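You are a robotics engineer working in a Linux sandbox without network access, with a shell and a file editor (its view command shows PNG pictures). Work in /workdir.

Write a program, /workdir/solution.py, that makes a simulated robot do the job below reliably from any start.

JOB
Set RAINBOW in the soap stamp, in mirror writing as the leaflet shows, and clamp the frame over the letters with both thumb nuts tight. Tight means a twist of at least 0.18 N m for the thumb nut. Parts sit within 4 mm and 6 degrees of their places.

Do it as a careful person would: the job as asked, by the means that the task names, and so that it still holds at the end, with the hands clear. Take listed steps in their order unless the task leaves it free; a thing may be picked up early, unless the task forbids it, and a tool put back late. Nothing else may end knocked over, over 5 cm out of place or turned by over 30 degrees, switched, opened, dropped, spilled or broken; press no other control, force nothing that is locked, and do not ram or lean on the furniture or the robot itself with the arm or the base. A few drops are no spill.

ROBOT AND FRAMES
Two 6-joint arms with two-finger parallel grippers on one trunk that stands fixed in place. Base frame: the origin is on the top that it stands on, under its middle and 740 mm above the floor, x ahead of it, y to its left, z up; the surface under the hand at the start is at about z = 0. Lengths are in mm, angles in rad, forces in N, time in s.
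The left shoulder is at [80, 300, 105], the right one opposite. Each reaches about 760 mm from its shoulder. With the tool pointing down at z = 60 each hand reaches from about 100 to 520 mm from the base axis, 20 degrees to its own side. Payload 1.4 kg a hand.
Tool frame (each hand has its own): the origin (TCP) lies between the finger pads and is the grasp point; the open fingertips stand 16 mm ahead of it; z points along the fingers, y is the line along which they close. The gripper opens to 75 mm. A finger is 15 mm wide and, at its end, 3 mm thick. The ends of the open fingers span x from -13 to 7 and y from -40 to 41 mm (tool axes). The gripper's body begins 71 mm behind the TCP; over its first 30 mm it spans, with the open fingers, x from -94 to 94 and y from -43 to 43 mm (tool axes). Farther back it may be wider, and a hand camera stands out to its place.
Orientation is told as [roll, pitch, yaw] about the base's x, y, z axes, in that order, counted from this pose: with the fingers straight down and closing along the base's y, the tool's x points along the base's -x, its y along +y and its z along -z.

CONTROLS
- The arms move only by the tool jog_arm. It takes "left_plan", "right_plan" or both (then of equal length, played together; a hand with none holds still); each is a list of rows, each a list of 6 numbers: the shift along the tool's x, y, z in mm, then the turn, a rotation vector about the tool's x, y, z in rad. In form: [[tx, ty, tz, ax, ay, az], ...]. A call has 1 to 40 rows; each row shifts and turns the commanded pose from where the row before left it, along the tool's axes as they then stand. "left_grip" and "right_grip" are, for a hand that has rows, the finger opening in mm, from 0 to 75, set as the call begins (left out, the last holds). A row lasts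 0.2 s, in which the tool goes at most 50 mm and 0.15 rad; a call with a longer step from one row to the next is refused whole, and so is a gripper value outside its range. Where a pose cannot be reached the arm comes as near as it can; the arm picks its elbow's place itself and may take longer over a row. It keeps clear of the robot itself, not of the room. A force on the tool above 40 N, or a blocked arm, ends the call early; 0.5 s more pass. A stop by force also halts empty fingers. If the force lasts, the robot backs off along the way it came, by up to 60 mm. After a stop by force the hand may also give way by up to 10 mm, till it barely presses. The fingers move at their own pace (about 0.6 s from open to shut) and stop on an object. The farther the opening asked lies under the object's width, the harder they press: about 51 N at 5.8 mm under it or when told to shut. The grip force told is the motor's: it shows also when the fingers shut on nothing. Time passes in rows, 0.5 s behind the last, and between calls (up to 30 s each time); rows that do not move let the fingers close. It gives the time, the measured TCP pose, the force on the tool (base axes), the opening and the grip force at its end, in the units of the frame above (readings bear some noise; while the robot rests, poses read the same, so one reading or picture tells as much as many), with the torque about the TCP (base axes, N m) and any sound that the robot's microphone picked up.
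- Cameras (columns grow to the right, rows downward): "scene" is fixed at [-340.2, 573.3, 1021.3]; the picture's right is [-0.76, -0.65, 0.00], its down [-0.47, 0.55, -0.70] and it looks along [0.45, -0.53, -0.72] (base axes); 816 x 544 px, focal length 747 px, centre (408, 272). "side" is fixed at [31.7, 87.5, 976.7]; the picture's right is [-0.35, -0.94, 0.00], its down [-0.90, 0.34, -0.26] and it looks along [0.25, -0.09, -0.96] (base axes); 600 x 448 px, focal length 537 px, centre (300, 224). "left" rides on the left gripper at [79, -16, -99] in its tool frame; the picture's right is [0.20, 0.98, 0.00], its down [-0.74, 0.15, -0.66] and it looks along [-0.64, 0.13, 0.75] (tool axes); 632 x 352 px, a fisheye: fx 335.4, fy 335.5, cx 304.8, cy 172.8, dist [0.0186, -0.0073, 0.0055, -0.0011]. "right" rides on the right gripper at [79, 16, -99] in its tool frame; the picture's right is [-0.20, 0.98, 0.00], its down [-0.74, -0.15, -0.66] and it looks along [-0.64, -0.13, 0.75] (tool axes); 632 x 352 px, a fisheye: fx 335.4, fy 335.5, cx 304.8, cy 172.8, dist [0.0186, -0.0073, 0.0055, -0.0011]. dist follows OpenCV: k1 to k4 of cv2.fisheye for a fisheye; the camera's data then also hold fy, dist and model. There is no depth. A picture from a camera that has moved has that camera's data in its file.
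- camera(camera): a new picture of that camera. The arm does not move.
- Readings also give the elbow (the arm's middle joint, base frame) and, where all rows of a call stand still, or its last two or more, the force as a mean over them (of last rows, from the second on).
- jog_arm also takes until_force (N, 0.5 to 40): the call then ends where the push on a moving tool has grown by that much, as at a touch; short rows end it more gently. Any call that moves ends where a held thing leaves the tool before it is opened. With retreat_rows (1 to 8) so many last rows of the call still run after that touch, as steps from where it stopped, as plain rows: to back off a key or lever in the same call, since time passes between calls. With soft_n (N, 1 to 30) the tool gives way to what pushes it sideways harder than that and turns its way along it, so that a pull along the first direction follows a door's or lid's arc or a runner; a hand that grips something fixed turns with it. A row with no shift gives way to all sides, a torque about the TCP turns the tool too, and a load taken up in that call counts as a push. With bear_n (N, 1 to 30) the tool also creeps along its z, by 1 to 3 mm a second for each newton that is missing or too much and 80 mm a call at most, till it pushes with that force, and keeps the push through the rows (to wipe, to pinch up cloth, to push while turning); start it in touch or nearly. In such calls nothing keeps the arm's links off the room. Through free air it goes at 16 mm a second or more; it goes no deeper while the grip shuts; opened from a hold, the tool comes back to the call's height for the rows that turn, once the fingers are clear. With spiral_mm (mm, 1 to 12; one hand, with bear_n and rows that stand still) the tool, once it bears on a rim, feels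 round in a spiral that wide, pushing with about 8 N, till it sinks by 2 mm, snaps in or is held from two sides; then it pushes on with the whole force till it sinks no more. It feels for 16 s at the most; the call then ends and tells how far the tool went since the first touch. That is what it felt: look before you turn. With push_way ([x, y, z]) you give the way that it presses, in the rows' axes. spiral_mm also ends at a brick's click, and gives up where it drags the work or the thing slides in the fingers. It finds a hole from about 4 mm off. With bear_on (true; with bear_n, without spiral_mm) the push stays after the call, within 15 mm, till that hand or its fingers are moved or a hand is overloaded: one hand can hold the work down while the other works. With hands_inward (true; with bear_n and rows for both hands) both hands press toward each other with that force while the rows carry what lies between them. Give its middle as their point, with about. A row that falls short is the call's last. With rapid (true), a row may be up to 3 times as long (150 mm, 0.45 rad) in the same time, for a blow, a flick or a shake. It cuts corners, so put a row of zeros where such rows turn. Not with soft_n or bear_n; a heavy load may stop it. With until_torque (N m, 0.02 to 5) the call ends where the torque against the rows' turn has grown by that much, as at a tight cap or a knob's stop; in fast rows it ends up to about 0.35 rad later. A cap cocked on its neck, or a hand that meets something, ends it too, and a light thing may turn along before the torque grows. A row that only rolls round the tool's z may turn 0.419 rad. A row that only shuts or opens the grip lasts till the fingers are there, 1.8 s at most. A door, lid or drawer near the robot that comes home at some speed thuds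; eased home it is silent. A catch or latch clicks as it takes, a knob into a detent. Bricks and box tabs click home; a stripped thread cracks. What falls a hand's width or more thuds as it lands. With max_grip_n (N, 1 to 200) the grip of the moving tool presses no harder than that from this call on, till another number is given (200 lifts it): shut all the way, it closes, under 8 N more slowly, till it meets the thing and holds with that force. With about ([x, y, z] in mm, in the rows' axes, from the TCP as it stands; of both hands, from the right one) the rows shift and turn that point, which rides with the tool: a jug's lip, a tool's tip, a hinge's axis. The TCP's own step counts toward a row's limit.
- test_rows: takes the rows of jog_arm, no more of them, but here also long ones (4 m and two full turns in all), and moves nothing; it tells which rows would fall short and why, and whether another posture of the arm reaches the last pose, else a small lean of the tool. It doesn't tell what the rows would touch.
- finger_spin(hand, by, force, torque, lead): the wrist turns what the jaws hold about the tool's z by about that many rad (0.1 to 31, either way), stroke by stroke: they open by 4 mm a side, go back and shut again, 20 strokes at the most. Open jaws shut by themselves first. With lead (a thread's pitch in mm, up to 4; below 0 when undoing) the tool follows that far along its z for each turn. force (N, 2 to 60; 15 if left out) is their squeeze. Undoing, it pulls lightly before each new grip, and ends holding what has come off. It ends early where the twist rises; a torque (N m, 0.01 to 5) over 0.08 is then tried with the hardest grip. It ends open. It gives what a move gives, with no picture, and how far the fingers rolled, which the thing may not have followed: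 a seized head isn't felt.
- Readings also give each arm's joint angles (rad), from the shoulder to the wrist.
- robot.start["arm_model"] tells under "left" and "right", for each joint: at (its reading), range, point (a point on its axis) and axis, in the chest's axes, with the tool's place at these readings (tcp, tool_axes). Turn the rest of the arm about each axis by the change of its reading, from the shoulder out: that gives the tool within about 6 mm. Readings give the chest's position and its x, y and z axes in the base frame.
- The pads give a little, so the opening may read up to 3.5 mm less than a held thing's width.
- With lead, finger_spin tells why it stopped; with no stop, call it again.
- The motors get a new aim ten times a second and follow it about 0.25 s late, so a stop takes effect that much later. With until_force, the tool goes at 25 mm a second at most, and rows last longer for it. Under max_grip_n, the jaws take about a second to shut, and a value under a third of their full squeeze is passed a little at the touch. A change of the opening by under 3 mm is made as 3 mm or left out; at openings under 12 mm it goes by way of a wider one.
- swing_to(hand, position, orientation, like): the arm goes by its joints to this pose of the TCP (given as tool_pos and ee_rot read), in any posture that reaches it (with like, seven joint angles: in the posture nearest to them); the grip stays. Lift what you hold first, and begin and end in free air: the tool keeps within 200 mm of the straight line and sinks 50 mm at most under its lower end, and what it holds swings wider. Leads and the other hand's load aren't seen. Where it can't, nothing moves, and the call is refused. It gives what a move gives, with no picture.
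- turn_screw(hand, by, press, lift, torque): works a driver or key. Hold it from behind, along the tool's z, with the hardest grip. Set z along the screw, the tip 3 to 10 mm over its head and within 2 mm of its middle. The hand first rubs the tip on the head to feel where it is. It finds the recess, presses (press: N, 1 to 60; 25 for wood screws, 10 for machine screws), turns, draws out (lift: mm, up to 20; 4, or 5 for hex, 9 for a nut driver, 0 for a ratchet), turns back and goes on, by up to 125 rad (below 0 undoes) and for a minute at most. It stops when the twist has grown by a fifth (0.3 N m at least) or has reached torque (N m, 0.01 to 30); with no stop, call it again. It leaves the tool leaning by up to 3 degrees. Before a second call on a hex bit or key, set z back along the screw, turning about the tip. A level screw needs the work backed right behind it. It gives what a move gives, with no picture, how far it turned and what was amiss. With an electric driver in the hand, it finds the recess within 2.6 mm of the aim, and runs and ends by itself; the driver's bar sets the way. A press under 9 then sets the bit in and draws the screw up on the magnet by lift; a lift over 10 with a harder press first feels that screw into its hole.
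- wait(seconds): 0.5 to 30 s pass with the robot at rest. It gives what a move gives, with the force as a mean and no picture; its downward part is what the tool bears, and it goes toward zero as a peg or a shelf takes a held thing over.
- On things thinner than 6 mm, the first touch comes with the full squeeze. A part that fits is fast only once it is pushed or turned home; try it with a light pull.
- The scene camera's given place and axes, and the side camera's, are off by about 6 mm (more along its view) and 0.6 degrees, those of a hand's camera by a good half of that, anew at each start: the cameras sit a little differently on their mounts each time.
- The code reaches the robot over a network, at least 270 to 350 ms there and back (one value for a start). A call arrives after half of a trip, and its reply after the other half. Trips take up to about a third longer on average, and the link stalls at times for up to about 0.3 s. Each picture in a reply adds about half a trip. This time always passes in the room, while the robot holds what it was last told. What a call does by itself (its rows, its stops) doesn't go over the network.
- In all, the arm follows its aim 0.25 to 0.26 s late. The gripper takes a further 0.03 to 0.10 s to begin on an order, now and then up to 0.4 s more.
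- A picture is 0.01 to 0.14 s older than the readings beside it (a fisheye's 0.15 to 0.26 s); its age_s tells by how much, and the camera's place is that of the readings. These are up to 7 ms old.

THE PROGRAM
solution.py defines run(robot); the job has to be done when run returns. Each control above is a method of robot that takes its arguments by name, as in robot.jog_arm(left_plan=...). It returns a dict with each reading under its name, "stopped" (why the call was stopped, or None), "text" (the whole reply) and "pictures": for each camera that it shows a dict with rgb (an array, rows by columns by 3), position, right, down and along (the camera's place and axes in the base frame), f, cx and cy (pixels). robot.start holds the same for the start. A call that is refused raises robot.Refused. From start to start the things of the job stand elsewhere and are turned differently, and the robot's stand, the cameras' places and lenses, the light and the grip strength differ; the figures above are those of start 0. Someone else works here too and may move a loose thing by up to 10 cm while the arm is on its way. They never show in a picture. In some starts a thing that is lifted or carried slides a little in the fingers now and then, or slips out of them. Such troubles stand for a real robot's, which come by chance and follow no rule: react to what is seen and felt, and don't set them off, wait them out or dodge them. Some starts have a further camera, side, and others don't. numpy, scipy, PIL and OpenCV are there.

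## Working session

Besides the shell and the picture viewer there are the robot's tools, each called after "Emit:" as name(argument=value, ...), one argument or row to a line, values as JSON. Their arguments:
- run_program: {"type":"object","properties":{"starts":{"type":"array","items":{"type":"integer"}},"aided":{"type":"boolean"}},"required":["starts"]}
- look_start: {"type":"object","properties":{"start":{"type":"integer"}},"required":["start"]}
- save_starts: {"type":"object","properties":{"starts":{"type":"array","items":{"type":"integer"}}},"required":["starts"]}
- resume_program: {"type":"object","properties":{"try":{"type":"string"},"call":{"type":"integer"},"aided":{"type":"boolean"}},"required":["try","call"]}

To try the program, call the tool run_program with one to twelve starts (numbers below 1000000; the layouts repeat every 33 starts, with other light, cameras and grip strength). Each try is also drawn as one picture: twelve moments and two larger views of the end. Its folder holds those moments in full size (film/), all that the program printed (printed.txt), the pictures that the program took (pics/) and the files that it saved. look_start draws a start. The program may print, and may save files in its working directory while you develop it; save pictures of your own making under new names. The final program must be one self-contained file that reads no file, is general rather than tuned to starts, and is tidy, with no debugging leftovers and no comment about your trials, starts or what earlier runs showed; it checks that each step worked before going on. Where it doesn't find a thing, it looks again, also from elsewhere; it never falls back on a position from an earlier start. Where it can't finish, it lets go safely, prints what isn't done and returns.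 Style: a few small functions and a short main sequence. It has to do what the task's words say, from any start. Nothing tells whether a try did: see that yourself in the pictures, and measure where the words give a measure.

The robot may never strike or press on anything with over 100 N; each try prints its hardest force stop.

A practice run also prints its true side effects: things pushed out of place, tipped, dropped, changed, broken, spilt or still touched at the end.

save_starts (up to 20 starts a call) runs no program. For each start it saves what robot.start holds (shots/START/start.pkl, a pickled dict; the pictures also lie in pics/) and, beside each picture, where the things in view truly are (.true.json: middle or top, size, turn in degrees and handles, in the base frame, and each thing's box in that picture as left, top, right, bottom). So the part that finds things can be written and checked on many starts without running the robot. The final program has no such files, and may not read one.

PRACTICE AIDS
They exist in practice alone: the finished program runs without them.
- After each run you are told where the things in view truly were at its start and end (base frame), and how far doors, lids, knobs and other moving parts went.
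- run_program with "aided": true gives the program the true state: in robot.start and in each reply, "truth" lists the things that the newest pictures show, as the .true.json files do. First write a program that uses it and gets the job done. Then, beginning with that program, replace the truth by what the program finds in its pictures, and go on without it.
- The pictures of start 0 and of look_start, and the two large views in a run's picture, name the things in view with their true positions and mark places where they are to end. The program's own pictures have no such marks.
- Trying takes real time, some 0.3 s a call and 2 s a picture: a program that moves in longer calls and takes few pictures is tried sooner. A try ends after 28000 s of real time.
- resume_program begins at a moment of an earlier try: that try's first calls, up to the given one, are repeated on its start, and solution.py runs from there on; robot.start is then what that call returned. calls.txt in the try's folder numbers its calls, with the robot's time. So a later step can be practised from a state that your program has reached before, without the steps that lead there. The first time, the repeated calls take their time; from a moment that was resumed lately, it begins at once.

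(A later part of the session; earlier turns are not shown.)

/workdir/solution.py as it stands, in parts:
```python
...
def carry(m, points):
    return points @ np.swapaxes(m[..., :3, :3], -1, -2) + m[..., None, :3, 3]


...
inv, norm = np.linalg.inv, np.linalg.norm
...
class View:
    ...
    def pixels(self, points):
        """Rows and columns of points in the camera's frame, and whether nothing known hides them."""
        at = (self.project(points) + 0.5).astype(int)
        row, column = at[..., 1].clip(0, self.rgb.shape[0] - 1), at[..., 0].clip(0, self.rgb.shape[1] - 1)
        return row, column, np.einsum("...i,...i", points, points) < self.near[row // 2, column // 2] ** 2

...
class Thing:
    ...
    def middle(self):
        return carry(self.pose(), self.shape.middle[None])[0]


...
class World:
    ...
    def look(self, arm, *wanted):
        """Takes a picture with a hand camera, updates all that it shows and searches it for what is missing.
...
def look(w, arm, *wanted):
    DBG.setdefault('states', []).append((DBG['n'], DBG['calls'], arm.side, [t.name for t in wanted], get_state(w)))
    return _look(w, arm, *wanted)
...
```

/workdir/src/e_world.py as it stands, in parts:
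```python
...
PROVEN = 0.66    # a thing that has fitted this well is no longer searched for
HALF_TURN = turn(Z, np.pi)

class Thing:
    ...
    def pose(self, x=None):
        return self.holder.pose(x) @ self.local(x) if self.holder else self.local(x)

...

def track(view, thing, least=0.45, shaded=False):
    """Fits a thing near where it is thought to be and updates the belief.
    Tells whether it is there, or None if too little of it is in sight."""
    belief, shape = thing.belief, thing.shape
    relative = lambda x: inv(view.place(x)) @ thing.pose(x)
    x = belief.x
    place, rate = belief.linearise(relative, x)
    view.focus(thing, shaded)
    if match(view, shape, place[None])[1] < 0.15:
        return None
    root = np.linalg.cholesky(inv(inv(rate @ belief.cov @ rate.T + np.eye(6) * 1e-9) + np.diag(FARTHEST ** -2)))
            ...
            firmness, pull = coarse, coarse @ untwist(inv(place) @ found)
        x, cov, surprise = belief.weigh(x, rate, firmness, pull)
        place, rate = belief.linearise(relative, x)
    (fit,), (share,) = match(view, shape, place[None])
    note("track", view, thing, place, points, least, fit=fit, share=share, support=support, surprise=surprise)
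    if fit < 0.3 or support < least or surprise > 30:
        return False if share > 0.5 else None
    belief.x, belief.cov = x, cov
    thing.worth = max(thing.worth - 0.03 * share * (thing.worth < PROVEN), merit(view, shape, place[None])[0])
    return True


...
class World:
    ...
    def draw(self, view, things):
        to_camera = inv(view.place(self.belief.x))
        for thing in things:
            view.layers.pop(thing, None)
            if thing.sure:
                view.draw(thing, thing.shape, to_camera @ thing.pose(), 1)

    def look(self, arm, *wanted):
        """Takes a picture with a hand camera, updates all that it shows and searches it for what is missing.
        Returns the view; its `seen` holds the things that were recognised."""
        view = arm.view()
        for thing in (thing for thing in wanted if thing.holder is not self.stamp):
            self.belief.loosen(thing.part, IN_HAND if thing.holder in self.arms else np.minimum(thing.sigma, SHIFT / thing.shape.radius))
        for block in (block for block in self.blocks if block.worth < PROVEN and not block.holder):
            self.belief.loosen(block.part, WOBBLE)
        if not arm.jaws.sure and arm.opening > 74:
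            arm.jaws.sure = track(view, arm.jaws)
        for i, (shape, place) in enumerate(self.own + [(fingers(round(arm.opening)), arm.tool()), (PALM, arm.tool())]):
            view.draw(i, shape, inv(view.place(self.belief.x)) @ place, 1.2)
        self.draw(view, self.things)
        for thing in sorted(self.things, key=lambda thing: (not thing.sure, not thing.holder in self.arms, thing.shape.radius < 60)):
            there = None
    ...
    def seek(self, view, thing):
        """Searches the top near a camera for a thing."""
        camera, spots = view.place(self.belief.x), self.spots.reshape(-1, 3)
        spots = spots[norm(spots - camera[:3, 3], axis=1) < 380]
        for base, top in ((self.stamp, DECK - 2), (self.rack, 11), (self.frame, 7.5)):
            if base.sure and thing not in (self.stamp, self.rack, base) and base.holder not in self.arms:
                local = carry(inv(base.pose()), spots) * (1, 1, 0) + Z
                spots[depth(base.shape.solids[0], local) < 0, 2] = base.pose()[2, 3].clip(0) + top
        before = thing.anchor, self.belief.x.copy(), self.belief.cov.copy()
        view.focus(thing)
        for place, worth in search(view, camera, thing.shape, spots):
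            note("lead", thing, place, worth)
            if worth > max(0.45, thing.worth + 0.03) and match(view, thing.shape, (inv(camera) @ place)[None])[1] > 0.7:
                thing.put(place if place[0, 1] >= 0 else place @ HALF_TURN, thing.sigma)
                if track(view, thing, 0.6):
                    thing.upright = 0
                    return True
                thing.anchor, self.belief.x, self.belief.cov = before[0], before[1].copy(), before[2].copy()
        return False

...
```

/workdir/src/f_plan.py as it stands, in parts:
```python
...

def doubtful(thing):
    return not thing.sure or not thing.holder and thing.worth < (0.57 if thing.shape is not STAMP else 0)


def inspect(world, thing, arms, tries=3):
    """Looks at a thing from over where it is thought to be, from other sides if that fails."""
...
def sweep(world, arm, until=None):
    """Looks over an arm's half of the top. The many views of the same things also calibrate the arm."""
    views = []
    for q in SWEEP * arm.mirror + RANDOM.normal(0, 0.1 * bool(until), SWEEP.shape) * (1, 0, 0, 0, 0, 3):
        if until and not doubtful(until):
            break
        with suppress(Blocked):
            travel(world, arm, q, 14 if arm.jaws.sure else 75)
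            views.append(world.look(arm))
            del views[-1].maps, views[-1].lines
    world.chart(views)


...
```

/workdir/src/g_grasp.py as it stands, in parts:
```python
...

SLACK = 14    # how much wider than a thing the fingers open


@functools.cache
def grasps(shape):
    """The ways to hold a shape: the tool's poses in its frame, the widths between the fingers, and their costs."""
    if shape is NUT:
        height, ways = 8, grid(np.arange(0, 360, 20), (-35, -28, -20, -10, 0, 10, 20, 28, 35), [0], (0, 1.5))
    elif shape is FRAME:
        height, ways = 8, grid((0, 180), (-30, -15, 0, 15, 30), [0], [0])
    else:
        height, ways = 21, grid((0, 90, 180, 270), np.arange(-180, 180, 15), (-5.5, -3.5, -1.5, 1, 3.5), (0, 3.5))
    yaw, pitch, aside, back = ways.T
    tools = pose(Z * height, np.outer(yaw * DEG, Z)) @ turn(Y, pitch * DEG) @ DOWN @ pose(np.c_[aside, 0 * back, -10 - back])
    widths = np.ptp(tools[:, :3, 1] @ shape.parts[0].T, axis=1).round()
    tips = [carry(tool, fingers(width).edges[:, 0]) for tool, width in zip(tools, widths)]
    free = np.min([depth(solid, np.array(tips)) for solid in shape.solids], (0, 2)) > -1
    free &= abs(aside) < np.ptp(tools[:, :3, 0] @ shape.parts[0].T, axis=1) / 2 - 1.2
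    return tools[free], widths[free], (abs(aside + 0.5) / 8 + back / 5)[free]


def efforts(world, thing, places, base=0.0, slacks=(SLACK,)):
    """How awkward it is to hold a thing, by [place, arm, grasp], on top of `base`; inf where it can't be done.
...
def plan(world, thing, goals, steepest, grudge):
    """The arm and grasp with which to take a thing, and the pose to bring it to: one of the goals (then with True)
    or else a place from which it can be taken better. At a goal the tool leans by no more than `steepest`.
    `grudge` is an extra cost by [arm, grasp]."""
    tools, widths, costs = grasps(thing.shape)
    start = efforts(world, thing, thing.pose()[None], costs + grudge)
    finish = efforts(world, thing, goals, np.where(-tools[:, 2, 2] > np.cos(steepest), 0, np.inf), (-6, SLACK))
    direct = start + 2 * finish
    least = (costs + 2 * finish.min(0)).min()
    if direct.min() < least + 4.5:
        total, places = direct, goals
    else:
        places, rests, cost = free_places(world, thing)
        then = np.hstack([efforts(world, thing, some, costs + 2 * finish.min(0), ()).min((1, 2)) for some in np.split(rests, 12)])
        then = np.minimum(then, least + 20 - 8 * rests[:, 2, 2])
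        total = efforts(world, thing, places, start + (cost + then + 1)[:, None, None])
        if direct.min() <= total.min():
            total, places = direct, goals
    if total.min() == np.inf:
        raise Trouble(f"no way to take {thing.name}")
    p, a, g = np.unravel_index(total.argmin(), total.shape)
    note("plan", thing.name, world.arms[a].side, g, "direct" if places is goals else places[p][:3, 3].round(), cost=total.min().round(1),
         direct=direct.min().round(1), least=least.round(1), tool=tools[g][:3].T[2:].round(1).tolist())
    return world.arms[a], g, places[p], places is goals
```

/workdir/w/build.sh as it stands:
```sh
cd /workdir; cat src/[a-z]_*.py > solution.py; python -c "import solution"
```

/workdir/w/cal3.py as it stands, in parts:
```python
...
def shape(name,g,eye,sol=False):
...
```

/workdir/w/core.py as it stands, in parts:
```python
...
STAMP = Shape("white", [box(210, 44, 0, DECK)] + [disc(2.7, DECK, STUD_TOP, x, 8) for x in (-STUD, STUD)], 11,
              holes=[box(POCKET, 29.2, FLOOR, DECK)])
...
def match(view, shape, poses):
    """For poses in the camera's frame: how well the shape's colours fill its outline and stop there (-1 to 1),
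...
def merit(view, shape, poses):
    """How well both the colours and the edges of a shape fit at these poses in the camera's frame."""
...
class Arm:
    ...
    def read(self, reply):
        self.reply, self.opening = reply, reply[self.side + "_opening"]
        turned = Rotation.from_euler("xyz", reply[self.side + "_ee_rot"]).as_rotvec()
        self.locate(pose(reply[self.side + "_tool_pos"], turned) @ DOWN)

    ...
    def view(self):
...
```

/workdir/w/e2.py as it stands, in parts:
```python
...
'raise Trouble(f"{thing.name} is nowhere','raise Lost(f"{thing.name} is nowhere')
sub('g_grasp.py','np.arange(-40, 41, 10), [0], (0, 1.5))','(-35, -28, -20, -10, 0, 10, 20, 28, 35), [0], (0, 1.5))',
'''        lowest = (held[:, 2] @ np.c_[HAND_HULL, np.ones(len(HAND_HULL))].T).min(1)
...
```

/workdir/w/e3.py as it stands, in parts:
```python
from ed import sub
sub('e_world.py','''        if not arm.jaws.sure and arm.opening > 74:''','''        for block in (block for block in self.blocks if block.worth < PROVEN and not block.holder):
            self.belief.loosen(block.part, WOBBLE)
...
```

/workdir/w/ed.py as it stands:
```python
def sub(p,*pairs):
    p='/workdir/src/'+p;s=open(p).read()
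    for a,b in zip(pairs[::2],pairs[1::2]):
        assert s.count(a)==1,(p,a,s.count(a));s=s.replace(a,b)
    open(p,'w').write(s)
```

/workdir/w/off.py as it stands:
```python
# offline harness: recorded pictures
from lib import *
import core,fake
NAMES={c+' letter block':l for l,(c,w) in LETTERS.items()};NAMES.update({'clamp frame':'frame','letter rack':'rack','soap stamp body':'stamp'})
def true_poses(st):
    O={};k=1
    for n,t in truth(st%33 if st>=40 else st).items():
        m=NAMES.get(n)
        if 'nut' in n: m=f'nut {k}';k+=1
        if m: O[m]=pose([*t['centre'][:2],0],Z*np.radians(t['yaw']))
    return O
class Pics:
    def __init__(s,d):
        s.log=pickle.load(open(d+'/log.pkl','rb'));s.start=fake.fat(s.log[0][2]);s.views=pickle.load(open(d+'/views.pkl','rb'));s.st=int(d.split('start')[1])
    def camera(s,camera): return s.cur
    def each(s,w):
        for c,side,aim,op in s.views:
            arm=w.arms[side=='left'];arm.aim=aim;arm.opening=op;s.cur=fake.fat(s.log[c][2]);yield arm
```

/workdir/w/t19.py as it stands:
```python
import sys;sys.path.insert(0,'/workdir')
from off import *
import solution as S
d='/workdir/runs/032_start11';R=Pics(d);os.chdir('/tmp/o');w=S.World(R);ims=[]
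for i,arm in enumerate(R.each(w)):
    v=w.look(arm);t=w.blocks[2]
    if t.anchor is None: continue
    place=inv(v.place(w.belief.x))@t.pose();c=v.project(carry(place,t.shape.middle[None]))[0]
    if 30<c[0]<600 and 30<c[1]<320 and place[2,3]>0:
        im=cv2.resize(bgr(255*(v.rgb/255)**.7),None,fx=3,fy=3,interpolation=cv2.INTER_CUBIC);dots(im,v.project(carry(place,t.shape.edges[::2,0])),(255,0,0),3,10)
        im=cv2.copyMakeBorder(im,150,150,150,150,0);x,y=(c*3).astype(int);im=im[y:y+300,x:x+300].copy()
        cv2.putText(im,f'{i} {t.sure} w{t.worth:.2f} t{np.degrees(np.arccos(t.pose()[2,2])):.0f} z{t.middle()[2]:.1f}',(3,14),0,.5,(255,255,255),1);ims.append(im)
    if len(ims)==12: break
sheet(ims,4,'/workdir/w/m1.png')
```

View /workdir/w/m1.png

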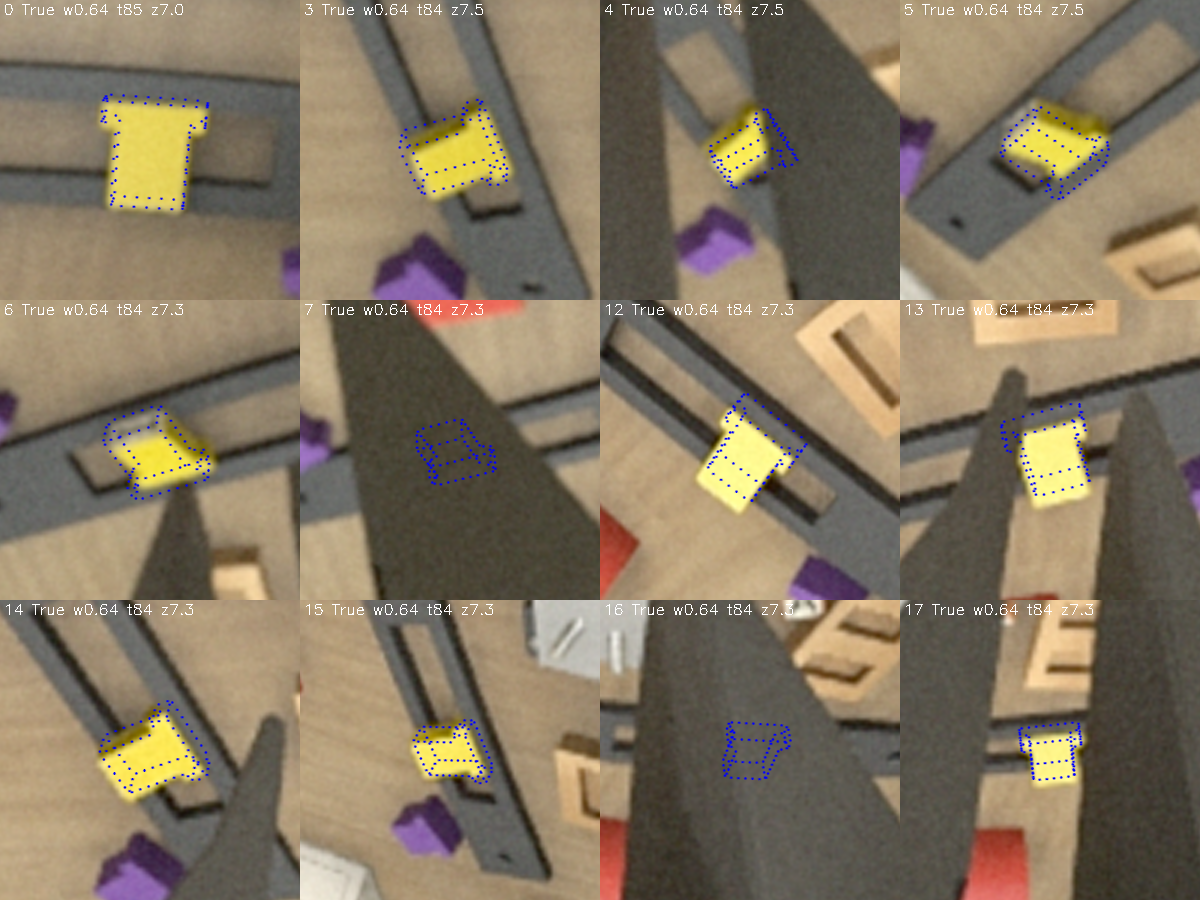

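```bash
cd /workdir/w; sed -n '1,7p;14,16p' /tmp/o/032_start11/dbg.txt | cut -c1-700; echo; grep -o "^#[0-9]*\|[ ?]W[ !\[][^ ]*[ ]*[.0-9m/]*" /tmp/o/032_start5/dbg.txt | tr '\n' ' '
```

```text
#0 c0 look r [309. -72. 175.] []: fingers!! .05m.32/1/.75/3 ?frame[458,11].61 ?frame[457,1].59 ?rack[239,-64].62 ?rack[239,-64].60 ?rack[412,13].54 ?rack[502,-12].42 ?rack[502,-12].42 ?R[265,-219]L.56 R!! .39m.41/1/.48/0 ?R[265,-216]L.50 R!! .46m.48/1/.54/0 ?R[256,-199]L.50 R!! .49m.50/1/.41/1 ?R[232,-211]L.49 R!! .51m.44/1/.51/1 ?R[265,-228].49 R!! .51m.44/1/.44/0 ?R[274,-241]L.48 R!! .46m.41/1/.41/0 ?R[268,-242].45 R!! .36m.35/1/.55/0 ?R[234,-208]L.45 R!! .54m.45/1/.49/0 ?I[262,-94]L.67 I .56m.64/1/.83/2 ?N[181,-240]L.57 N!! .64m.55/1/.51/3 ?N[181,-240]L.56 N!! .55m.52/1/.55/1 ?N[181,-235]L.55 N .50m.45/1/.60/1 ?B[124,-164].60 B .49m.59/1/.91/3 [-.16] ?W[316,-116]L.74 W .76m.72/1/.95/2 ?nu
#1 c0 look r [ 304. -131.  167.] []: fingers!! .21m.47/1/.86/4 W .82m.74/.99/.78/2 ?stamp[156,69].58 ?stamp[410,33].55 ?stamp[408,0].48 ?stamp[500,-197].44 ?stamp[408,-22].42 ?rack[256,74].78 rack .77m.77/.92/.97/1 ?R[320,52].70 R .70m.70/1/.93/1 [+.17] ?A[490,-260]L.63 A!! .72m.61/1/.38/5 ?A[484,-268]L.49 A!! .57m.48/1/.29/6 ?A[495,-271].42 ?nut 2[470,-28].49 nut 2!! .34m.45/1/.58/1
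#2 c0 look r [249. -55. 164.] []: fingers .37m.54/1/.86/6 ?I[78,24]L.44 ?I[79,24].41 ?nut 1[71,32].64 nut 1 .42m.56/1/.93/3 ?stamp[160,59].66 ?stamp[160,50].65 ?stamp[411,45].59 stamp!! .76m.57/.96/.20/1 ?stamp[407,8].58 stamp!! .70m.51/.81/.41/2 ?stamp[403,-38].55 ?stamp[163,-5].53 ?frame[461,16].56 frame .44m.54/.90/.65/2 ?A[210,15].66 A .63m.64/1/.83/1 [-.27] ?nut 2[442,-47].44
#3 c0 look r [137.  -2. 167.] []: ?frame[243,-101].75 frame .80m.76/.91/.76/2 A .72m.71/1/.80/3 [+.51] ?I[250,-87]L.67 ?I[255,-89]L.63 ?I[248,-102]L.58 ?I[253,-100].46 ?N[185,-234]L.58 ?N[175,-243].52 ?nut 1[255,-100].58 ?stamp[159,57].74 stamp .77m.73/1/.89/2 ?O[103,216].69 O .80m.70/.79/.88/2 ?nut 2[255,-99].57 nut 2!! .61m.50/.85/.42/0
#4 c0 look r [  28. -108.  175.] []: ?I[63,26]L.43 ?I[64,27].39 ?N[147,-245]L.47 B .65m.68/1/.82/1 [+.25] ?nut 1[71,29].79 nut 1 .84m.78/.98/.98/0
#5 c0 look r [  84. -153.  169.] []: ?I[239,-115]L.63 ?I[235,-117]L.61 ?I[234,-121]L.54 ?I[246,-109].54 ?I[246,-114].52 ?I[235,-118]L.50 ?I[73,19]L.38 B .64m.62/.87/.89/4 [+.36] ?nut 2[250,-111].60 nut 2!! .62m.57/.94/.44/0
#6 c0 look r [ 195. -207.  172.] []: ?I[253,-97]L.59 ?I[251,-94]L.55 ?I[254,-104].55 ?I[253,-105].50 B .52m.62/1/.78/10 [+.49] ?nut 2[256,-104].58 nut 2 .50m.50/.84/.65/0
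#14 c0 look l [251.  56. 167.] []: stamp .86m.65/.58/.86/2 rack .53m.55/.47/.97/1 R .63m.69/1/.95/0 [+1] A .68m.68/1/.89/1 [+.85] ?I[262,-93].66 ?I[260,-92]L.62 ?I[257,-90]L.61 ?I[86,41]L.43 ?I[85,40].38 nut 1 .81m.76/1/.97/6 ?nut 2[263,-102].64 nut 2!! .82m.57/.72/.46/0 ?nut 2[486,67].50
#15 c0 look l [144.   2. 164.] []: stamp .74m.74/1/.88/2 A .76m.74/1/.87/2 [+1.11] ?I[253,-87]L.61 ?I[248,-96]L.59 ?I[253,-95]L.57 ?I[252,-97].47 ?N[282,206].78 N .76m.74/1/.95/0 B .60m.65/.99/.93/3 [+.60] ?nut 2[258,-102].62 nut 2!! .72m.55/.93/.28/0
#16 c0 look l [ 29. 108. 175.] []: ?I[71,44]L.44 nut 1 .75m.73/1/.84/2

#0 #1 #2 #3 #4 #5 #6 #7 #8 ?W[246,-413]L.74  ?W[246,-410]L.69  ?W[231,-411].69  ?W[229,-416].65  ?W[254,-421]L.42 #9 ?W[217,-407]L.65  #10 #12 #13 #14 #15 #16 #17 #18 #19 #20 #21 #22 
```

```bash
cd /workdir/w; sed -n '9,10p' /tmp/o/032_start5/dbg.txt | cut -c1-500; python - <<'E'
import cv2,numpy as np,glob
ims=[cv2.imread(glob.glob(f'/tmp/o/032_start5/dbg/{n:03d}_*')[0]) for n in (8,9)]
cv2.imwrite('m1.png',cv2.resize(np.vstack(ims),None,fx=.75,fy=.75,interpolation=cv2.INTER_AREA))
E
```

```text
#8 c0 look r [ 224. -302.  170.] []: ?I[336,-386]L.49 I!! .50m.44/1/.48/1 ?I[334,-385]L.47 I!! .52m.46/1/.34/2 ?I[369,-380]L.40 ?N[231,-277]L.52 ?N[232,-275]L.51 ?W[246,-413]L.74 W!! .79m.69/.91/.55/10 ?W[246,-410]L.69 W!! .96m.72/.86/.42/3 ?W[231,-411].69 W!! .86m.68/.98/.46/1 ?W[229,-416].65 W!! .67m.55/.96/.25/1 ?W[254,-421]L.42
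#9 c0 look r [ 183. -392.  169.] []: ?I[355,-369]L.47 I!! .44m.47/1/.39/2 ?I[356,-372]L.44 ?I[327,-425]L.41 ?W[217,-407]L.65 W .75m.67/1/.67/0
```

View /workdir/w/m1.png

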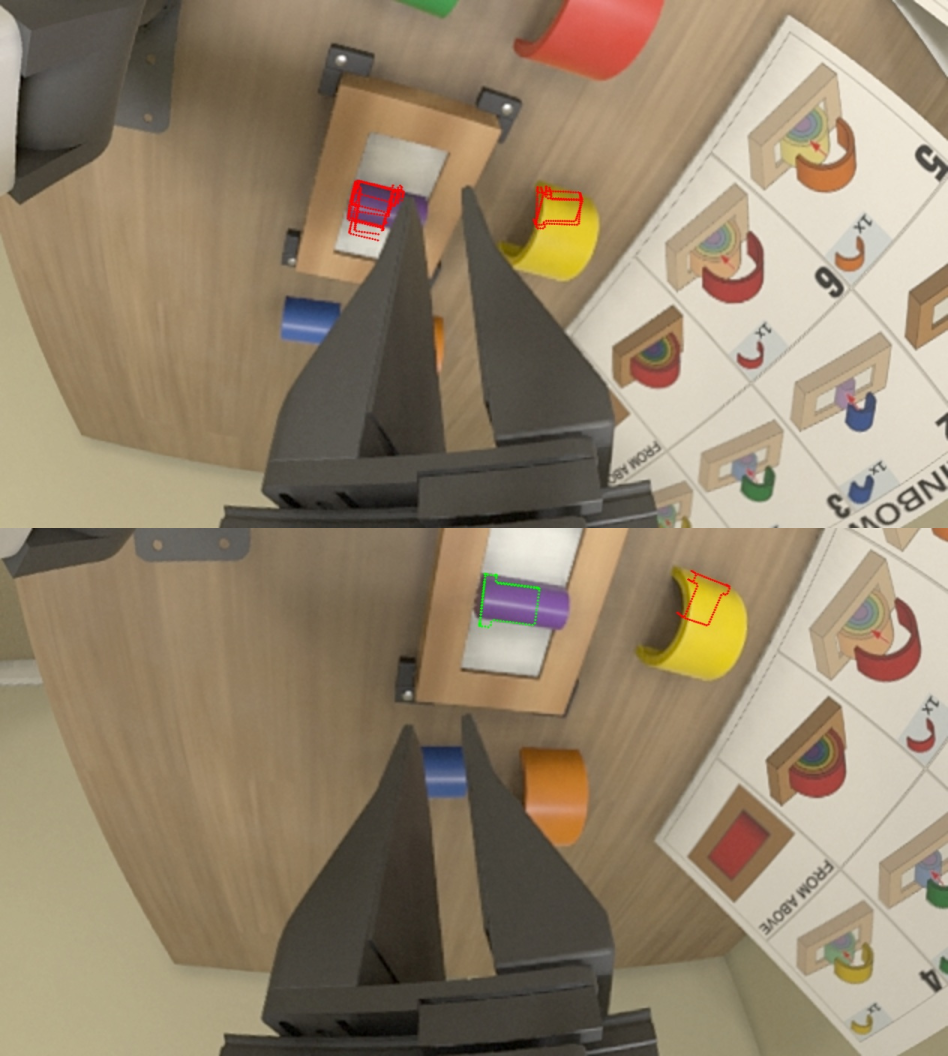

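```bash
cd /workdir/w; export OMP_NUM_THREADS=1; cat > e4.py <<'E'
from ed import sub
sub('e_world.py','''if block.worth < PROVEN and not block.holder):''','''if block.toppled() and not block.holder):''',
'''

def track(view''','''
    def toppled(self):
        return self.anchor is not None and self.pose()[2, 2] < 0.8

    def doubtful(self):
        return not self.sure or not self.holder and self.worth < (0.55 if self.shape is not STAMP else 0)


def track(view''',
'''    thing.worth = max(thing.worth - 0.03 * share * (thing.worth < PROVEN), merit(view, shape, place[None])[0])
''','''    worth = merit(view, shape, place[None])[0] - TOPPLED * thing.toppled()
    thing.worth = max(thing.worth - 0.03 * share * (thing.worth < PROVEN), worth)
''',
'''HALF_TURN =''','''TOPPLED = 0.09    # what a block that lies counts for less, since other things of its colour look like that
HALF_TURN =''',
'''            if thing.sure:
                view.draw(thing, thing.shape, to_camera @ thing.pose(), 1)
''','''            if not thing.doubtful():
                view.draw(thing, thing.shape, to_camera @ thing.pose(), -3 if thing is self.frame and not thing.holder else 1)
''',
'''            if worth > max(0.45, thing.worth + 0.03) and match(''','''            worth -= TOPPLED * (place[2, 2] < 0.8)
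            if worth > max(0.45, thing.worth + 0.03) and match(''')
s=open('/workdir/src/f_plan.py').read()
s=s.replace('''def doubtful(thing):
    return not thing.sure or not thing.holder and thing.worth < (0.57 if thing.shape is not STAMP else 0)


''','').replace('doubtful(thing)','thing.doubtful()').replace('doubtful(until)','until.doubtful()')
open('/workdir/src/f_plan.py','w').write(s)
sub('g_grasp.py','(-5.5, -3.5, -1.5, 1, 3.5), (0, 3.5))','(-5.5, -3.5, -1.5, 1, 3.5), (0, 3.5, 7))',
'(abs(aside + 0.5) / 8 + back / 5)[free]','(abs(aside + 0.5) / 8 + back / 5 + SHALLOW * (back > 5))[free]',
'''fingers open

''','''fingers open
SHALLOW = 3    # the cost of a grasp with the very fingertips, which serves only to move a thing

''',
'''    finish = efforts(world, thing, goals, np.where(-tools[:, 2, 2] > np.cos(steepest), 0, np.inf), (-6, SLACK))
''','''    fit = (-tools[:, 2, 2] > np.cos(steepest)) & (costs < SHALLOW)
    finish = efforts(world, thing, goals, np.where(fit, 0, np.inf), (-6, SLACK))
''')
E
python e4.py; sh build.sh; python t19.py;  python t5.py 032_start11 032_start9 032_start16 032_start5 030_start28 030_start7
```

```text
9 stamp(-1,-0,0 -0°) frame(-1,-2,0 -1°) R(0,-1,2 -2° tilt18) A(0,-1,-1 1°) I(-1,1,-0 1°) N(-2,0,1 -1°) B(-0,1,0 -4°) O(-1,-0,-0 -0°) W(-1,1,1 0°) nut 1(-1,0,-0) nut 2(-2,-0,-0) rack(19,4,-0 -1°) rej 15 27
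11 stamp(-3,1,0 -0°) frame(-6,3,1 1°) R(-3,-0,0 0°) A(-3,2,-1 -3°) I(-5,8,7 -7° tilt22) N(-2,1,-1 3°) B(-4,1,-0 2°) O(-2,3,-0 -0°) W(-5,1,-8 -125° tilt91) nut 1(-3,1,-1) nut 2(-3,0,0) rack(-3,11,-1 -1°) rej 23 36
16 stamp(-3,-2,0 -0°) frame(-3,-1,0 -1°) R(-2,-3,-1 -1°) A(-1,-0,-1 -2°) I(-3,-1,0 0°) N(-3,-1,-1 1°) B(-3,-2,0 -1°) O(-3,-1,-0 1°) W(-2,-0,-1 -1°) nut 1(-2,-0,-1) nut 2(-3,-1,-0) rack(-3,-2,1 -0°) rej 26 29
5 stamp(-1,1,0 -0°) frame(-2,1,-0 0°) R(-2,1,-1 1°) A(-0,2,1 -1°) I(-0,2,-0 -1°) N(-0,1,-1 1°) B(-1,0,-1 2°) O(-2,1,0 1°) W(-0,1,-1 0°) nut 1(-1,1,-1) nut 2(-0,1,-0) rack(-1,1,-0 -0°) rej 22 29
7 stamp(-0,-1,0 0°) frame(-0,-1,-1 0°) R(1,-1,-8 -30° tilt89) A(1,0,-1 1°) I(1,-0,-0 1°) N(-1,1,-0 0°) B(0,-2,0 -2°) O(0,0,-0 2°) W(-0,-1,-0 2°) nut 1(-1,-1,0) nut 2(-2,-1,0) rack(0,-1,0 0°) rej 14 17
28 stamp(-1,-2,0 -0°) frame(-1,-3,-1 -1°) R(-1,-1,0 -0°) A(2,-2,-1 -0°) I(-2,-2,-9 -3° tilt90) N(-2,-1,0 -1°) B(-1,-1,0 1°) O(-1,-0,-1 -1°) W(1,-2,0 3°) nut 1(-1,-4,-0) nut 2(1,-1,0) rack(-1,-2,-0 -0°) rej 24 33
```

View /workdir/w/m1.png

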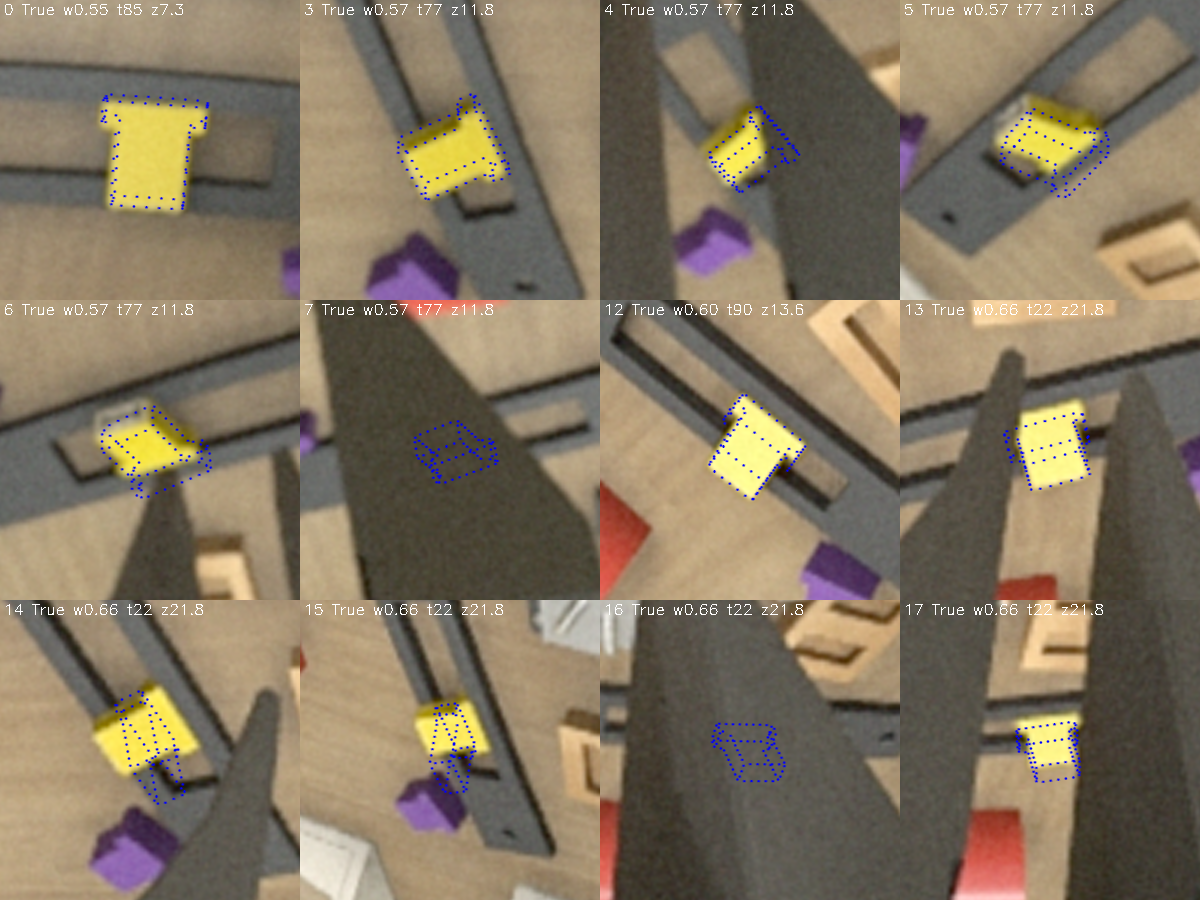

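```bash
cd /workdir/w; export OMP_NUM_THREADS=1; cat > t20.py <<'E'
import sys;sys.path.insert(0,'/workdir')
from off import *
import solution as S
d='/workdir/runs/032_start11';R=Pics(d);os.chdir('/tmp/o');w=S.World(R);ims=[]
tr=S.track
def track(view,thing,*a,**k):
    r=tr(view,thing,*a,**k)
    if thing.name=='I':
        place=inv(view.place(w.belief.x))@thing.pose();p=carry(place,thing.shape.middle[None]);row,col,_=view.pixels(p)
        print(i,r,S.match(view,thing.shape,place[None]),norm(p).round(),{getattr(k,'name',k):l[row[0]//2,col[0]//2].round() for k,l in view.layers.items() if l[row[0]//2,col[0]//2]<1e3})
    return r
S.track=track
for i,arm in enumerate(R.each(w)):
    v=w.look(arm)
    if i==17: break
E
python t20.py
```

```text
0 True (array([0.56]), array([1.])) 277.0 {}
1 None (array([0.]), array([0.])) 256.0 {0: 0.0, 1: 0.0, 2: 0.0, 3: 0.0, 4: 0.0, 'I': 0.0, 'B': 0.0, 'W': 0.0}
2 None (array([0.]), array([0.])) 252.0 {0: 0.0, 1: 0.0, 2: 0.0, 3: 0.0, 4: 0.0, 'R': 0.0, 'I': 0.0, 'B': 0.0, 'W': 0.0, 'rack': 0.0}
3 True (array([0.62]), array([0.98])) 331.0 {'I': 327.0, 'frame': 339.0}
8 None (array([0.]), array([0.])) 294.0 {0: 0.0, 1: 0.0, 2: 0.0, 3: 0.0, 4: 0.0, 'stamp': 0.0, 'frame': 0.0, 'R': 0.0, 'A': 0.0, 'I': 0.0, 'B': 0.0, 'O': 0.0, 'W': 0.0, 'nut 1': 0.0, 'rack': 0.0}
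11 None (array([0.]), array([0.])) 277.0 {0: 0.0, 1: 0.0, 2: 0.0, 3: 0.0, 4: 0.0, 'frame': 0.0, 'A': 0.0, 'I': 0.0, 'B': 0.0, 'O': 0.0, 'W': 0.0, 'nut 1': 0.0, 'stamp': 0.0, 'rack': 0.0, 'R': 0.0}
12 True (array([0.73]), array([1.])) 362.0 {'frame': 373.0, 'I': 354.0}
13 True (array([0.82]), array([0.8])) 337.0 {'frame': 358.0, 'I': 338.0}
```

```bash
cd /workdir/w; python - <<'E'
from ed import sub
sub('e_world.py','self.pose()[2, 2] < 0.8','self.pose()[2, 2] < 0.97','(place[2, 2] < 0.8)','(place[2, 2] < 0.97)','what a block that lies counts for less','what a block that lies or leans counts for less')
E
sh build.sh; cat brief.sh
```

```text
# brief.sh run from to regex : notes, looks reduced to the things in regex
f=$(ls -d /workdir/runs/$1*|head -1)/dbg.txt
python3 - "$f" "$2" "$3" "$4" <<'P'
import sys,re
f,a,b,rx=sys.argv[1:];on=not a
for l in open(f):
    l=l.rstrip()
    if a and l.startswith('==== mount '+a): on=True
    elif b and on and re.match(b,l): break
    if not on: continue
    if l.startswith('#'):
        h,t=l.split(']:',1);t=' '.join(m.group(0) for m in re.finditer(r'\??(%s)(\[[-\d,]+\]L?[.\d]+|(!!)? [-.\dm/]+( \[[-+.\d]+\])?)'%rx,t))
        if not t and h.endswith('['): continue
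        l=re.sub(r"[ .']+",' ',h)+'] '+t
    l=re.sub(r"hand would fall short|the arm would meet the robot's|posture|reaches the last pose",'',l)
    print(re.sub(r' +',' ',l)[:190])
P
```

Emit:
run_program(
  starts=[27,28,24,4,11],
  aided=true,
)

```text
start 27: the program ran to its end; ended at 2130 s after 723 calls; force stops 0; side effects: none; picture: runs/036_start27/film.png
truly, at the start (base frame, mm): red letter block middle [332.0, 203.0, 15.0], turned 42.0 degrees; orange letter block middle [365.0, -190.0, 15.0], turned 134.0 degrees; yellow letter block middle [128.0, 11.0, 15.0], turned 47.0 degrees; green letter block middle [140.0, 189.0, 15.0], turned 52.0 degrees; teal letter block middle [241.0, -151.0, 15.0], turned -164.0 degrees; blue letter block middle [407.0, 35.0, 15.0], turned 179.0 degrees; purple letter block middle [240.0, 222.0, 15.0], turned -35.0 degrees; clamp frame middle [326.0, -84.0, 4.0], turned 1.0 degrees; thumb nut middle [330.0, 283.0, 6.0], turned 135.0 degrees; thumb nut middle [134.0, 262.0, 6.0], turned 159.0 degrees; red soap arch middle [298.0, -242.0, 27.0], turned -86.0 degrees; yellow soap arch middle [355.0, -400.0, 20.0], turned -93.0 degrees; rainbow leaflet middle [529.0, -400.0, 133.0], turned -90.0 degrees; green soap arch middle [213.0, -258.0, 17.0], turned -94.0 degrees; stamp leaflet middle [543.0, 116.0, 133.0], turned -91.0 degrees; rainbow mould middle [240.0, -400.0, 20.0], turned -90.0 degrees
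truly, at the end (base frame, mm): red letter block middle [216.0, 19.0, 30.0], turned -91.0 degrees; orange letter block middle [216.0, 32.0, 30.0], turned -91.0 degrees; yellow letter block middle [217.0, 44.0, 30.0], turned 89.0 degrees; green letter block middle [216.0, 56.0, 30.0], turned 89.0 degrees; teal letter block middle [217.0, 70.0, 30.0], turned -90.0 degrees; blue letter block middle [217.0, 84.0, 30.0], turned -92.0 degrees; purple letter block middle [218.0, 100.0, 30.0], turned -91.0 degrees; clamp frame middle [217.0, 62.0, 27.0], turned 89.0 degrees; thumb nut middle [218.0, 149.0, 36.0], turned -139.0 degrees; thumb nut middle [216.0, -27.0, 37.0], turned -54.0 degrees; rainbow mould middle [240.0, -400.0, 20.0], turned -90.0 degrees; blue soap arch middle [215.0, -540.0, 13.0], turned -85.0 degrees; orange soap arch middle [300.0, -555.0, 24.0], turned -87.0 degrees; yellow soap arch middle [355.0, -400.0, 20.0], turned -93.0 degrees; green soap arch middle [213.0, -258.0, 17.0], turned -94.0 degrees; red soap arch middle [298.0, -242.0, 27.0], turned -86.0 degrees
RAINBOW is set and clamped.
cpu 110 MB 269

start 28: the program ran to its end; ended at 2293 s after 760 calls; force stops 1, the hardest at 40 N; side effects: none; picture: runs/036_start28/film.png
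truly, at the start (base frame, mm): red letter block middle [109.0, 160.0, 15.0], turned -120.0 degrees; orange letter block middle [284.0, 430.0, 15.0], turned 152.0 degrees; yellow letter block middle [235.0, 18.0, 5.0], turned -73.0 degrees; green letter block middle [107.0, 71.0, 15.0], turned 159.0 degrees; teal letter block middle [167.0, 188.0, 15.0], turned 36.0 degrees; blue letter block middle [126.0, 346.0, 15.0], turned -28.0 degrees; purple letter block middle [250.0, 327.0, 15.0], turned 10.0 degrees; clamp frame middle [400.0, 39.0, 4.0], turned -91.0 degrees; thumb nut middle [212.0, 460.0, 6.0], turned 78.0 degrees; thumb nut middle [374.0, 201.0, 6.0], turned 149.0 degrees; yellow soap arch middle [355.0, -300.0, 20.0], turned -93.0 degrees; rainbow leaflet middle [529.0, -300.0, 133.0], turned -90.0 degrees; rainbow mould middle [240.0, -300.0, 20.0], turned -90.0 degrees; red soap arch middle [298.0, -142.0, 27.0], turned -86.0 degrees; orange soap arch middle [300.0, -455.0, 24.0], turned -87.0 degrees; green soap arch middle [213.0, -158.0, 17.0], turned -94.0 degrees
truly, at the end (base frame, mm): red letter block middle [216.0, 118.0, 31.0], turned -91.0 degrees; orange letter block middle [217.0, 132.0, 30.0], turned -91.0 degrees; yellow letter block middle [217.0, 144.0, 30.0], turned -91.0 degrees; green letter block middle [217.0, 156.0, 30.0], turned -91.0 degrees; teal letter block middle [217.0, 169.0, 30.0], turned -91.0 degrees; blue letter block middle [217.0, 183.0, 30.0], turned -91.0 degrees; purple letter block middle [217.0, 198.0, 30.0], turned -91.0 degrees; clamp frame middle [216.0, 160.0, 27.0], turned -91.0 degrees; thumb nut middle [218.0, 247.0, 36.0], turned 139.0 degrees; thumb nut middle [216.0, 71.0, 37.0], turned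 -81.0 degrees; blue soap arch middle [215.0, -440.0, 13.0], turned -85.0 degrees; orange soap arch middle [300.0, -455.0, 24.0], turned -87.0 degrees; rainbow mould middle [240.0, -300.0, 20.0], turned -90.0 degrees; yellow soap arch middle [355.0, -300.0, 20.0], turned -93.0 degrees; soap stamp body middle [217.0, 159.0, 20.0], turned -91.0 degrees; green soap arch middle [213.0, -158.0, 17.0], turned -94.0 degrees
the robot is in the way of its left arm
the left arm was stopped: stopped in row 2 (left hand): the force on the tool passed its limit at 40 N (the readings are from after the stop); the commanded pose is now the measured one
RAINBOW is set and clamped.
cpu 136 MB 314

start 24: the program ran to its end; ended at 2128 s after 742 calls; force stops 0; side effects: none; picture: runs/036_start24/film.png
truly, at the start (base frame, mm): red letter block middle [107.0, 28.0, 15.0], turned 70.0 degrees; orange letter block middle [141.0, 290.0, 15.0], turned -131.0 degrees; yellow letter block middle [131.0, 155.0, 15.0], turned -173.0 degrees; green letter block middle [383.0, -49.0, 15.0], turned 17.0 degrees; teal letter block middle [141.0, -55.0, 15.0], turned 128.0 degrees; blue letter block middle [268.0, 205.0, 15.0], turned -176.0 degrees; purple letter block middle [314.0, 183.0, 15.0], turned 92.0 degrees; clamp frame middle [238.0, -153.0, 4.0], turned -8.0 degrees; thumb nut middle [221.0, 161.0, 6.0], turned -165.0 degrees; thumb nut middle [85.0, 147.0, 6.0], turned 22.0 degrees; red soap arch middle [298.0, -292.0, 27.0], turned -86.0 degrees; yellow soap arch middle [355.0, -450.0, 20.0], turned -93.0 degrees; rainbow leaflet middle [529.0, -450.0, 133.0], turned -90.0 degrees; green soap arch middle [213.0, -308.0, 17.0], turned -94.0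 degrees; rainbow mould middle [240.0, -450.0, 20.0], turned -90.0 degrees; stamp leaflet middle [525.0, 15.0, 133.0], turned -94.0 degrees
truly, at the end (base frame, mm): red letter block middle [217.0, -29.0, 30.0], turned -92.0 degrees; orange letter block middle [217.0, -16.0, 30.0], turned -92.0 degrees; yellow letter block middle [217.0, -4.0, 30.0], turned -92.0 degrees; green letter block middle [217.0, 8.0, 30.0], turned 88.0 degrees; teal letter block middle [217.0, 22.0, 30.0], turned -91.0 degrees; blue letter block middle [217.0, 35.0, 30.0], turned -91.0 degrees; purple letter block middle [218.0, 51.0, 30.0], turned -91.0 degrees; clamp frame middle [218.0, 10.0, 27.0], turned 89.0 degrees; thumb nut middle [218.0, 99.0, 37.0], turned 121.0 degrees; thumb nut middle [216.0, -77.0, 36.0], turned -73.0 degrees; rainbow mould middle [240.0, -450.0, 20.0], turned -90.0 degrees; blue soap arch middle [215.0, -590.0, 13.0], turned -85.0 degrees; orange soap arch middle [300.0, -605.0, 24.0], turned -87.0 degrees; yellow soap arch middle [355.0, -450.0, 20.0], turned -93.0 degrees; green soap arch middle [213.0, -308.0, 17.0], turned -94.0 degrees; red soap arch middle [298.0, -292.0, 27.0], turned -86.0 degrees
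the left arm was stopped: out of reach
the robot is in the way of its left arm
the robot is in the way of its left arm
the robot is in the way of its left arm
the robot is in the way of its left arm
the robot is in the way of its left arm
RAINBOW is set and clamped.
cpu 128 MB 269

start 4: the program ran to its end; ended at 2461 s after 889 calls; force stops 0; side effects: none; picture: runs/036_start4/film.png
truly, at the start (base frame, mm): red letter block middle [378.0, -351.0, 15.0], turned 62.0 degrees; orange letter block middle [116.0, 128.0, 15.0], turned 113.0 degrees; yellow letter block middle [60.0, -112.0, 15.0], turned 144.0 degrees; green letter block middle [204.0, 5.0, 15.0], turned 103.0 degrees; teal letter block middle [396.0, -185.0, 15.0], turned -169.0 degrees; blue letter block middle [204.0, -359.0, 15.0], turned 133.0 degrees; purple letter block middle [336.0, 87.0, 15.0], turned -54.0 degrees; clamp frame middle [231.0, -296.0, 4.0], turned 5.0 degrees; thumb nut middle [388.0, -87.0, 6.0], turned 129.0 degrees; thumb nut middle [12.0, -77.0, 6.0], turned 85.0 degrees; red soap arch middle [298.0, -442.0, 27.0], turned -86.0 degrees; stamp leaflet middle [532.0, -129.0, 133.0], turned -91.0 degrees; letter rack middle [315.0, -140.0, 6.0], turned -90.0 degrees; soap stamp body middle [217.0, -140.0, 20.0], turned -90.0 degrees; green soap arch middle [213.0, -458.0, 17.0], turned -94.0 degrees; yellow soap arch middle [355.0, -600.0, 20.0], turned -93.0 degrees
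truly, at the end (base frame, mm): red letter block middle [218.0, -180.0, 30.0], turned -90.0 degrees; orange letter block middle [218.0, -167.0, 30.0], turned -90.0 degrees; yellow letter block middle [218.0, -155.0, 30.0], turned -90.0 degrees; green letter block middle [218.0, -143.0, 30.0], turned 90.0 degrees; teal letter block middle [218.0, -130.0, 31.0], turned -90.0 degrees; blue letter block middle [218.0, -116.0, 31.0], turned -90.0 degrees; purple letter block middle [218.0, -101.0, 31.0], turned -90.0 degrees; clamp frame middle [218.0, -140.0, 27.0], turned 90.0 degrees; thumb nut middle [218.0, -229.0, 36.0], turned 59.0 degrees; thumb nut middle [217.0, -53.0, 38.0], turned -168.0 degrees; green soap arch middle [213.0, -458.0, 17.0], turned -94.0 degrees; red soap arch middle [298.0, -442.0, 27.0], turned -86.0 degrees; rainbow mould middle [240.0, -600.0, 20.0], turned -90.0 degrees; yellow soap arch middle [355.0, -600.0, 20.0], turned -93.0 degrees; blue soap arch middle [215.0, -740.0, 13.0], turned -85.0 degrees; orange soap arch middle [300.0, -755.0, 24.0], turned -87.0 degrees
the robot is in the way of its right arm
the left arm was stopped: stopped in row 9 (left hand): the held thing left the tool; the commanded pose is now the measured one
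the robot is in the way of its left arm
the left arm was stopped: out of reach
the fingers lost nut 1
the fingers lost nut 1
the fingers lost nut 2
the fingers lost nut 2
the fingers lost nut 2
the fingers lost nut 1
the fingers lost nut 2
the fingers lost nut 1
the fingers lost nut 2
the fingers lost nut 2
the fingers lost nut 2
the fingers lost nut 1
the fingers lost nut 2
the fingers lost nut 1
the fingers lost nut 2
the fingers lost nut 1
the fingers lost nut 1
the fingers lost nut 2
the fingers lost nut 1
Not done: the thumb nuts do not get tight
cpu 109 MB 273

start 11: the program ran to its end; ended at 1002 s after 670 calls; force stops 0; side effects: none; picture: runs/036_start11/film.png
truly, at the start (base frame, mm): red letter block middle [328.0, 45.0, 15.0], turned -128.0 degrees; orange letter block middle [217.0, 19.0, 15.0], turned 33.0 degrees; yellow letter block middle [266.0, -105.0, 10.0], turned 102.0 degrees; green letter block middle [286.0, 207.0, 15.0], turned 27.0 degrees; teal letter block middle [115.0, -164.0, 15.0], turned 46.0 degrees; blue letter block middle [116.0, 217.0, 15.0], turned 104.0 degrees; purple letter block middle [330.0, -130.0, 9.0], turned 119.0 degrees; clamp frame middle [250.0, -105.0, 4.0], turned 12.0 degrees; thumb nut middle [321.0, 252.0, 6.0], turned 90.0 degrees; thumb nut middle [81.0, 35.0, 6.0], turned 48.0 degrees; red soap arch middle [248.0, -242.0, 27.0], turned -86.0 degrees; stamp leaflet middle [497.0, 111.0, 133.0], turned -95.0 degrees; rainbow leaflet middle [486.0, -398.0, 133.0], turned -91.0 degrees; yellow soap arch middle [305.0, -400.0, 20.0], turned -93.0 degrees; green soap arch middle [163.0, -258.0, 17.0], turned -94.0 degrees; rainbow mould middle [190.0, -400.0, 20.0], turned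 -90.0 degrees
truly, at the end (base frame, mm): red letter block middle [166.0, 18.0, 31.0], turned -90.0 degrees; orange letter block middle [167.0, 31.0, 31.0], turned -90.0 degrees; yellow letter block middle [167.0, 43.0, 31.0], turned 90.0 degrees; green letter block middle [167.0, 55.0, 31.0], turned -90.0 degrees; teal letter block middle [167.0, 70.0, 31.0], turned -90.0 degrees; blue letter block middle [116.0, 217.0, 15.0], turned 104.0 degrees; purple letter block middle [330.0, -130.0, 9.0], turned 119.0 degrees; clamp frame middle [250.0, -104.0, 4.0], turned 12.0 degrees; thumb nut middle [321.0, 252.0, 6.0], turned 90.0 degrees; thumb nut middle [81.0, 35.0, 6.0], turned 48.0 degrees; orange soap arch middle [250.0, -555.0, 24.0], turned -87.0 degrees; blue soap arch middle [165.0, -540.0, 13.0], turned -85.0 degrees; rainbow mould middle [190.0, -400.0, 20.0], turned -90.0 degrees; yellow soap arch middle [305.0, -400.0, 20.0], turned -93.0 degrees; green soap arch middle [163.0, -258.0, 17.0], turned -94.0 degrees; red soap arch middle [248.0, -242.0, 27.0], turned -86.0 degrees
 is in the way of its left arm
the robot is in the way of its left arm
the robot is in the way of its right arm
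the robot is in the way of its left arm
the robot is in the way of its left arm
the robot is in the way of its right arm
the robot is in the way of its left arm
the robot is in the way of its left arm
the robot is in the way of its left arm
the robot is in the way of its left arm
the robot is in the way of its left arm
the robot is in the way of its left arm
the robot is in the way of its right arm
the robot is in the way of its left arm
the robot is in the way of its left arm
the robot is in the way of its left arm
the robot is in the way of its right arm
the robot is in the way of its left arm
the robot is in the way of its left arm
the robot is in the way of its left arm
the robot is in the way of its left arm
the robot is in the way of its left arm
the robot is in the way of its left arm
the robot is in the way of its right arm
the robot is in the way of its left arm
the robot is in the way of its left arm
the robot is in the way of its left arm
the robot is in the way of its left arm
the robot is in the way of its right arm
the robot is in the way of its left arm
the robot is in the way of its left arm
the robot is in the way of its left arm
the robot is in the way of its left arm
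the robot is in the way of its left arm
the robot is in the way of its right arm
the robot is in the way of its left arm
the robot is in the way of its left arm
the robot is in the way of its left arm
the robot is in the way of its right arm
the robot is in the way of its left arm
the robot is in the way of its left arm
the robot is in the way of its left arm
the robot is in the way of its left arm
the robot is in the way of its left arm
the robot is in the way of its left arm
the robot is in the way of its left arm
the robot is in the way of its right arm
the robot is in the way of its left arm
the robot is in the way of its left arm
the robot is in the way of its right arm
the robot is in the way of its left arm
the robot is in the way of its left arm
the robot is in the way of its left arm
the robot is in the way of its left arm
the robot is in the way of its left arm
the robot is in the way of its left arm
the robot is in the way of its left arm
the robot is in the way of its left arm
the robot is in the way of its right arm
the robot is in the way of its left arm
the robot is in the way of its right arm
Not done: O could not be put in its place
cpu 159 MB 315
```

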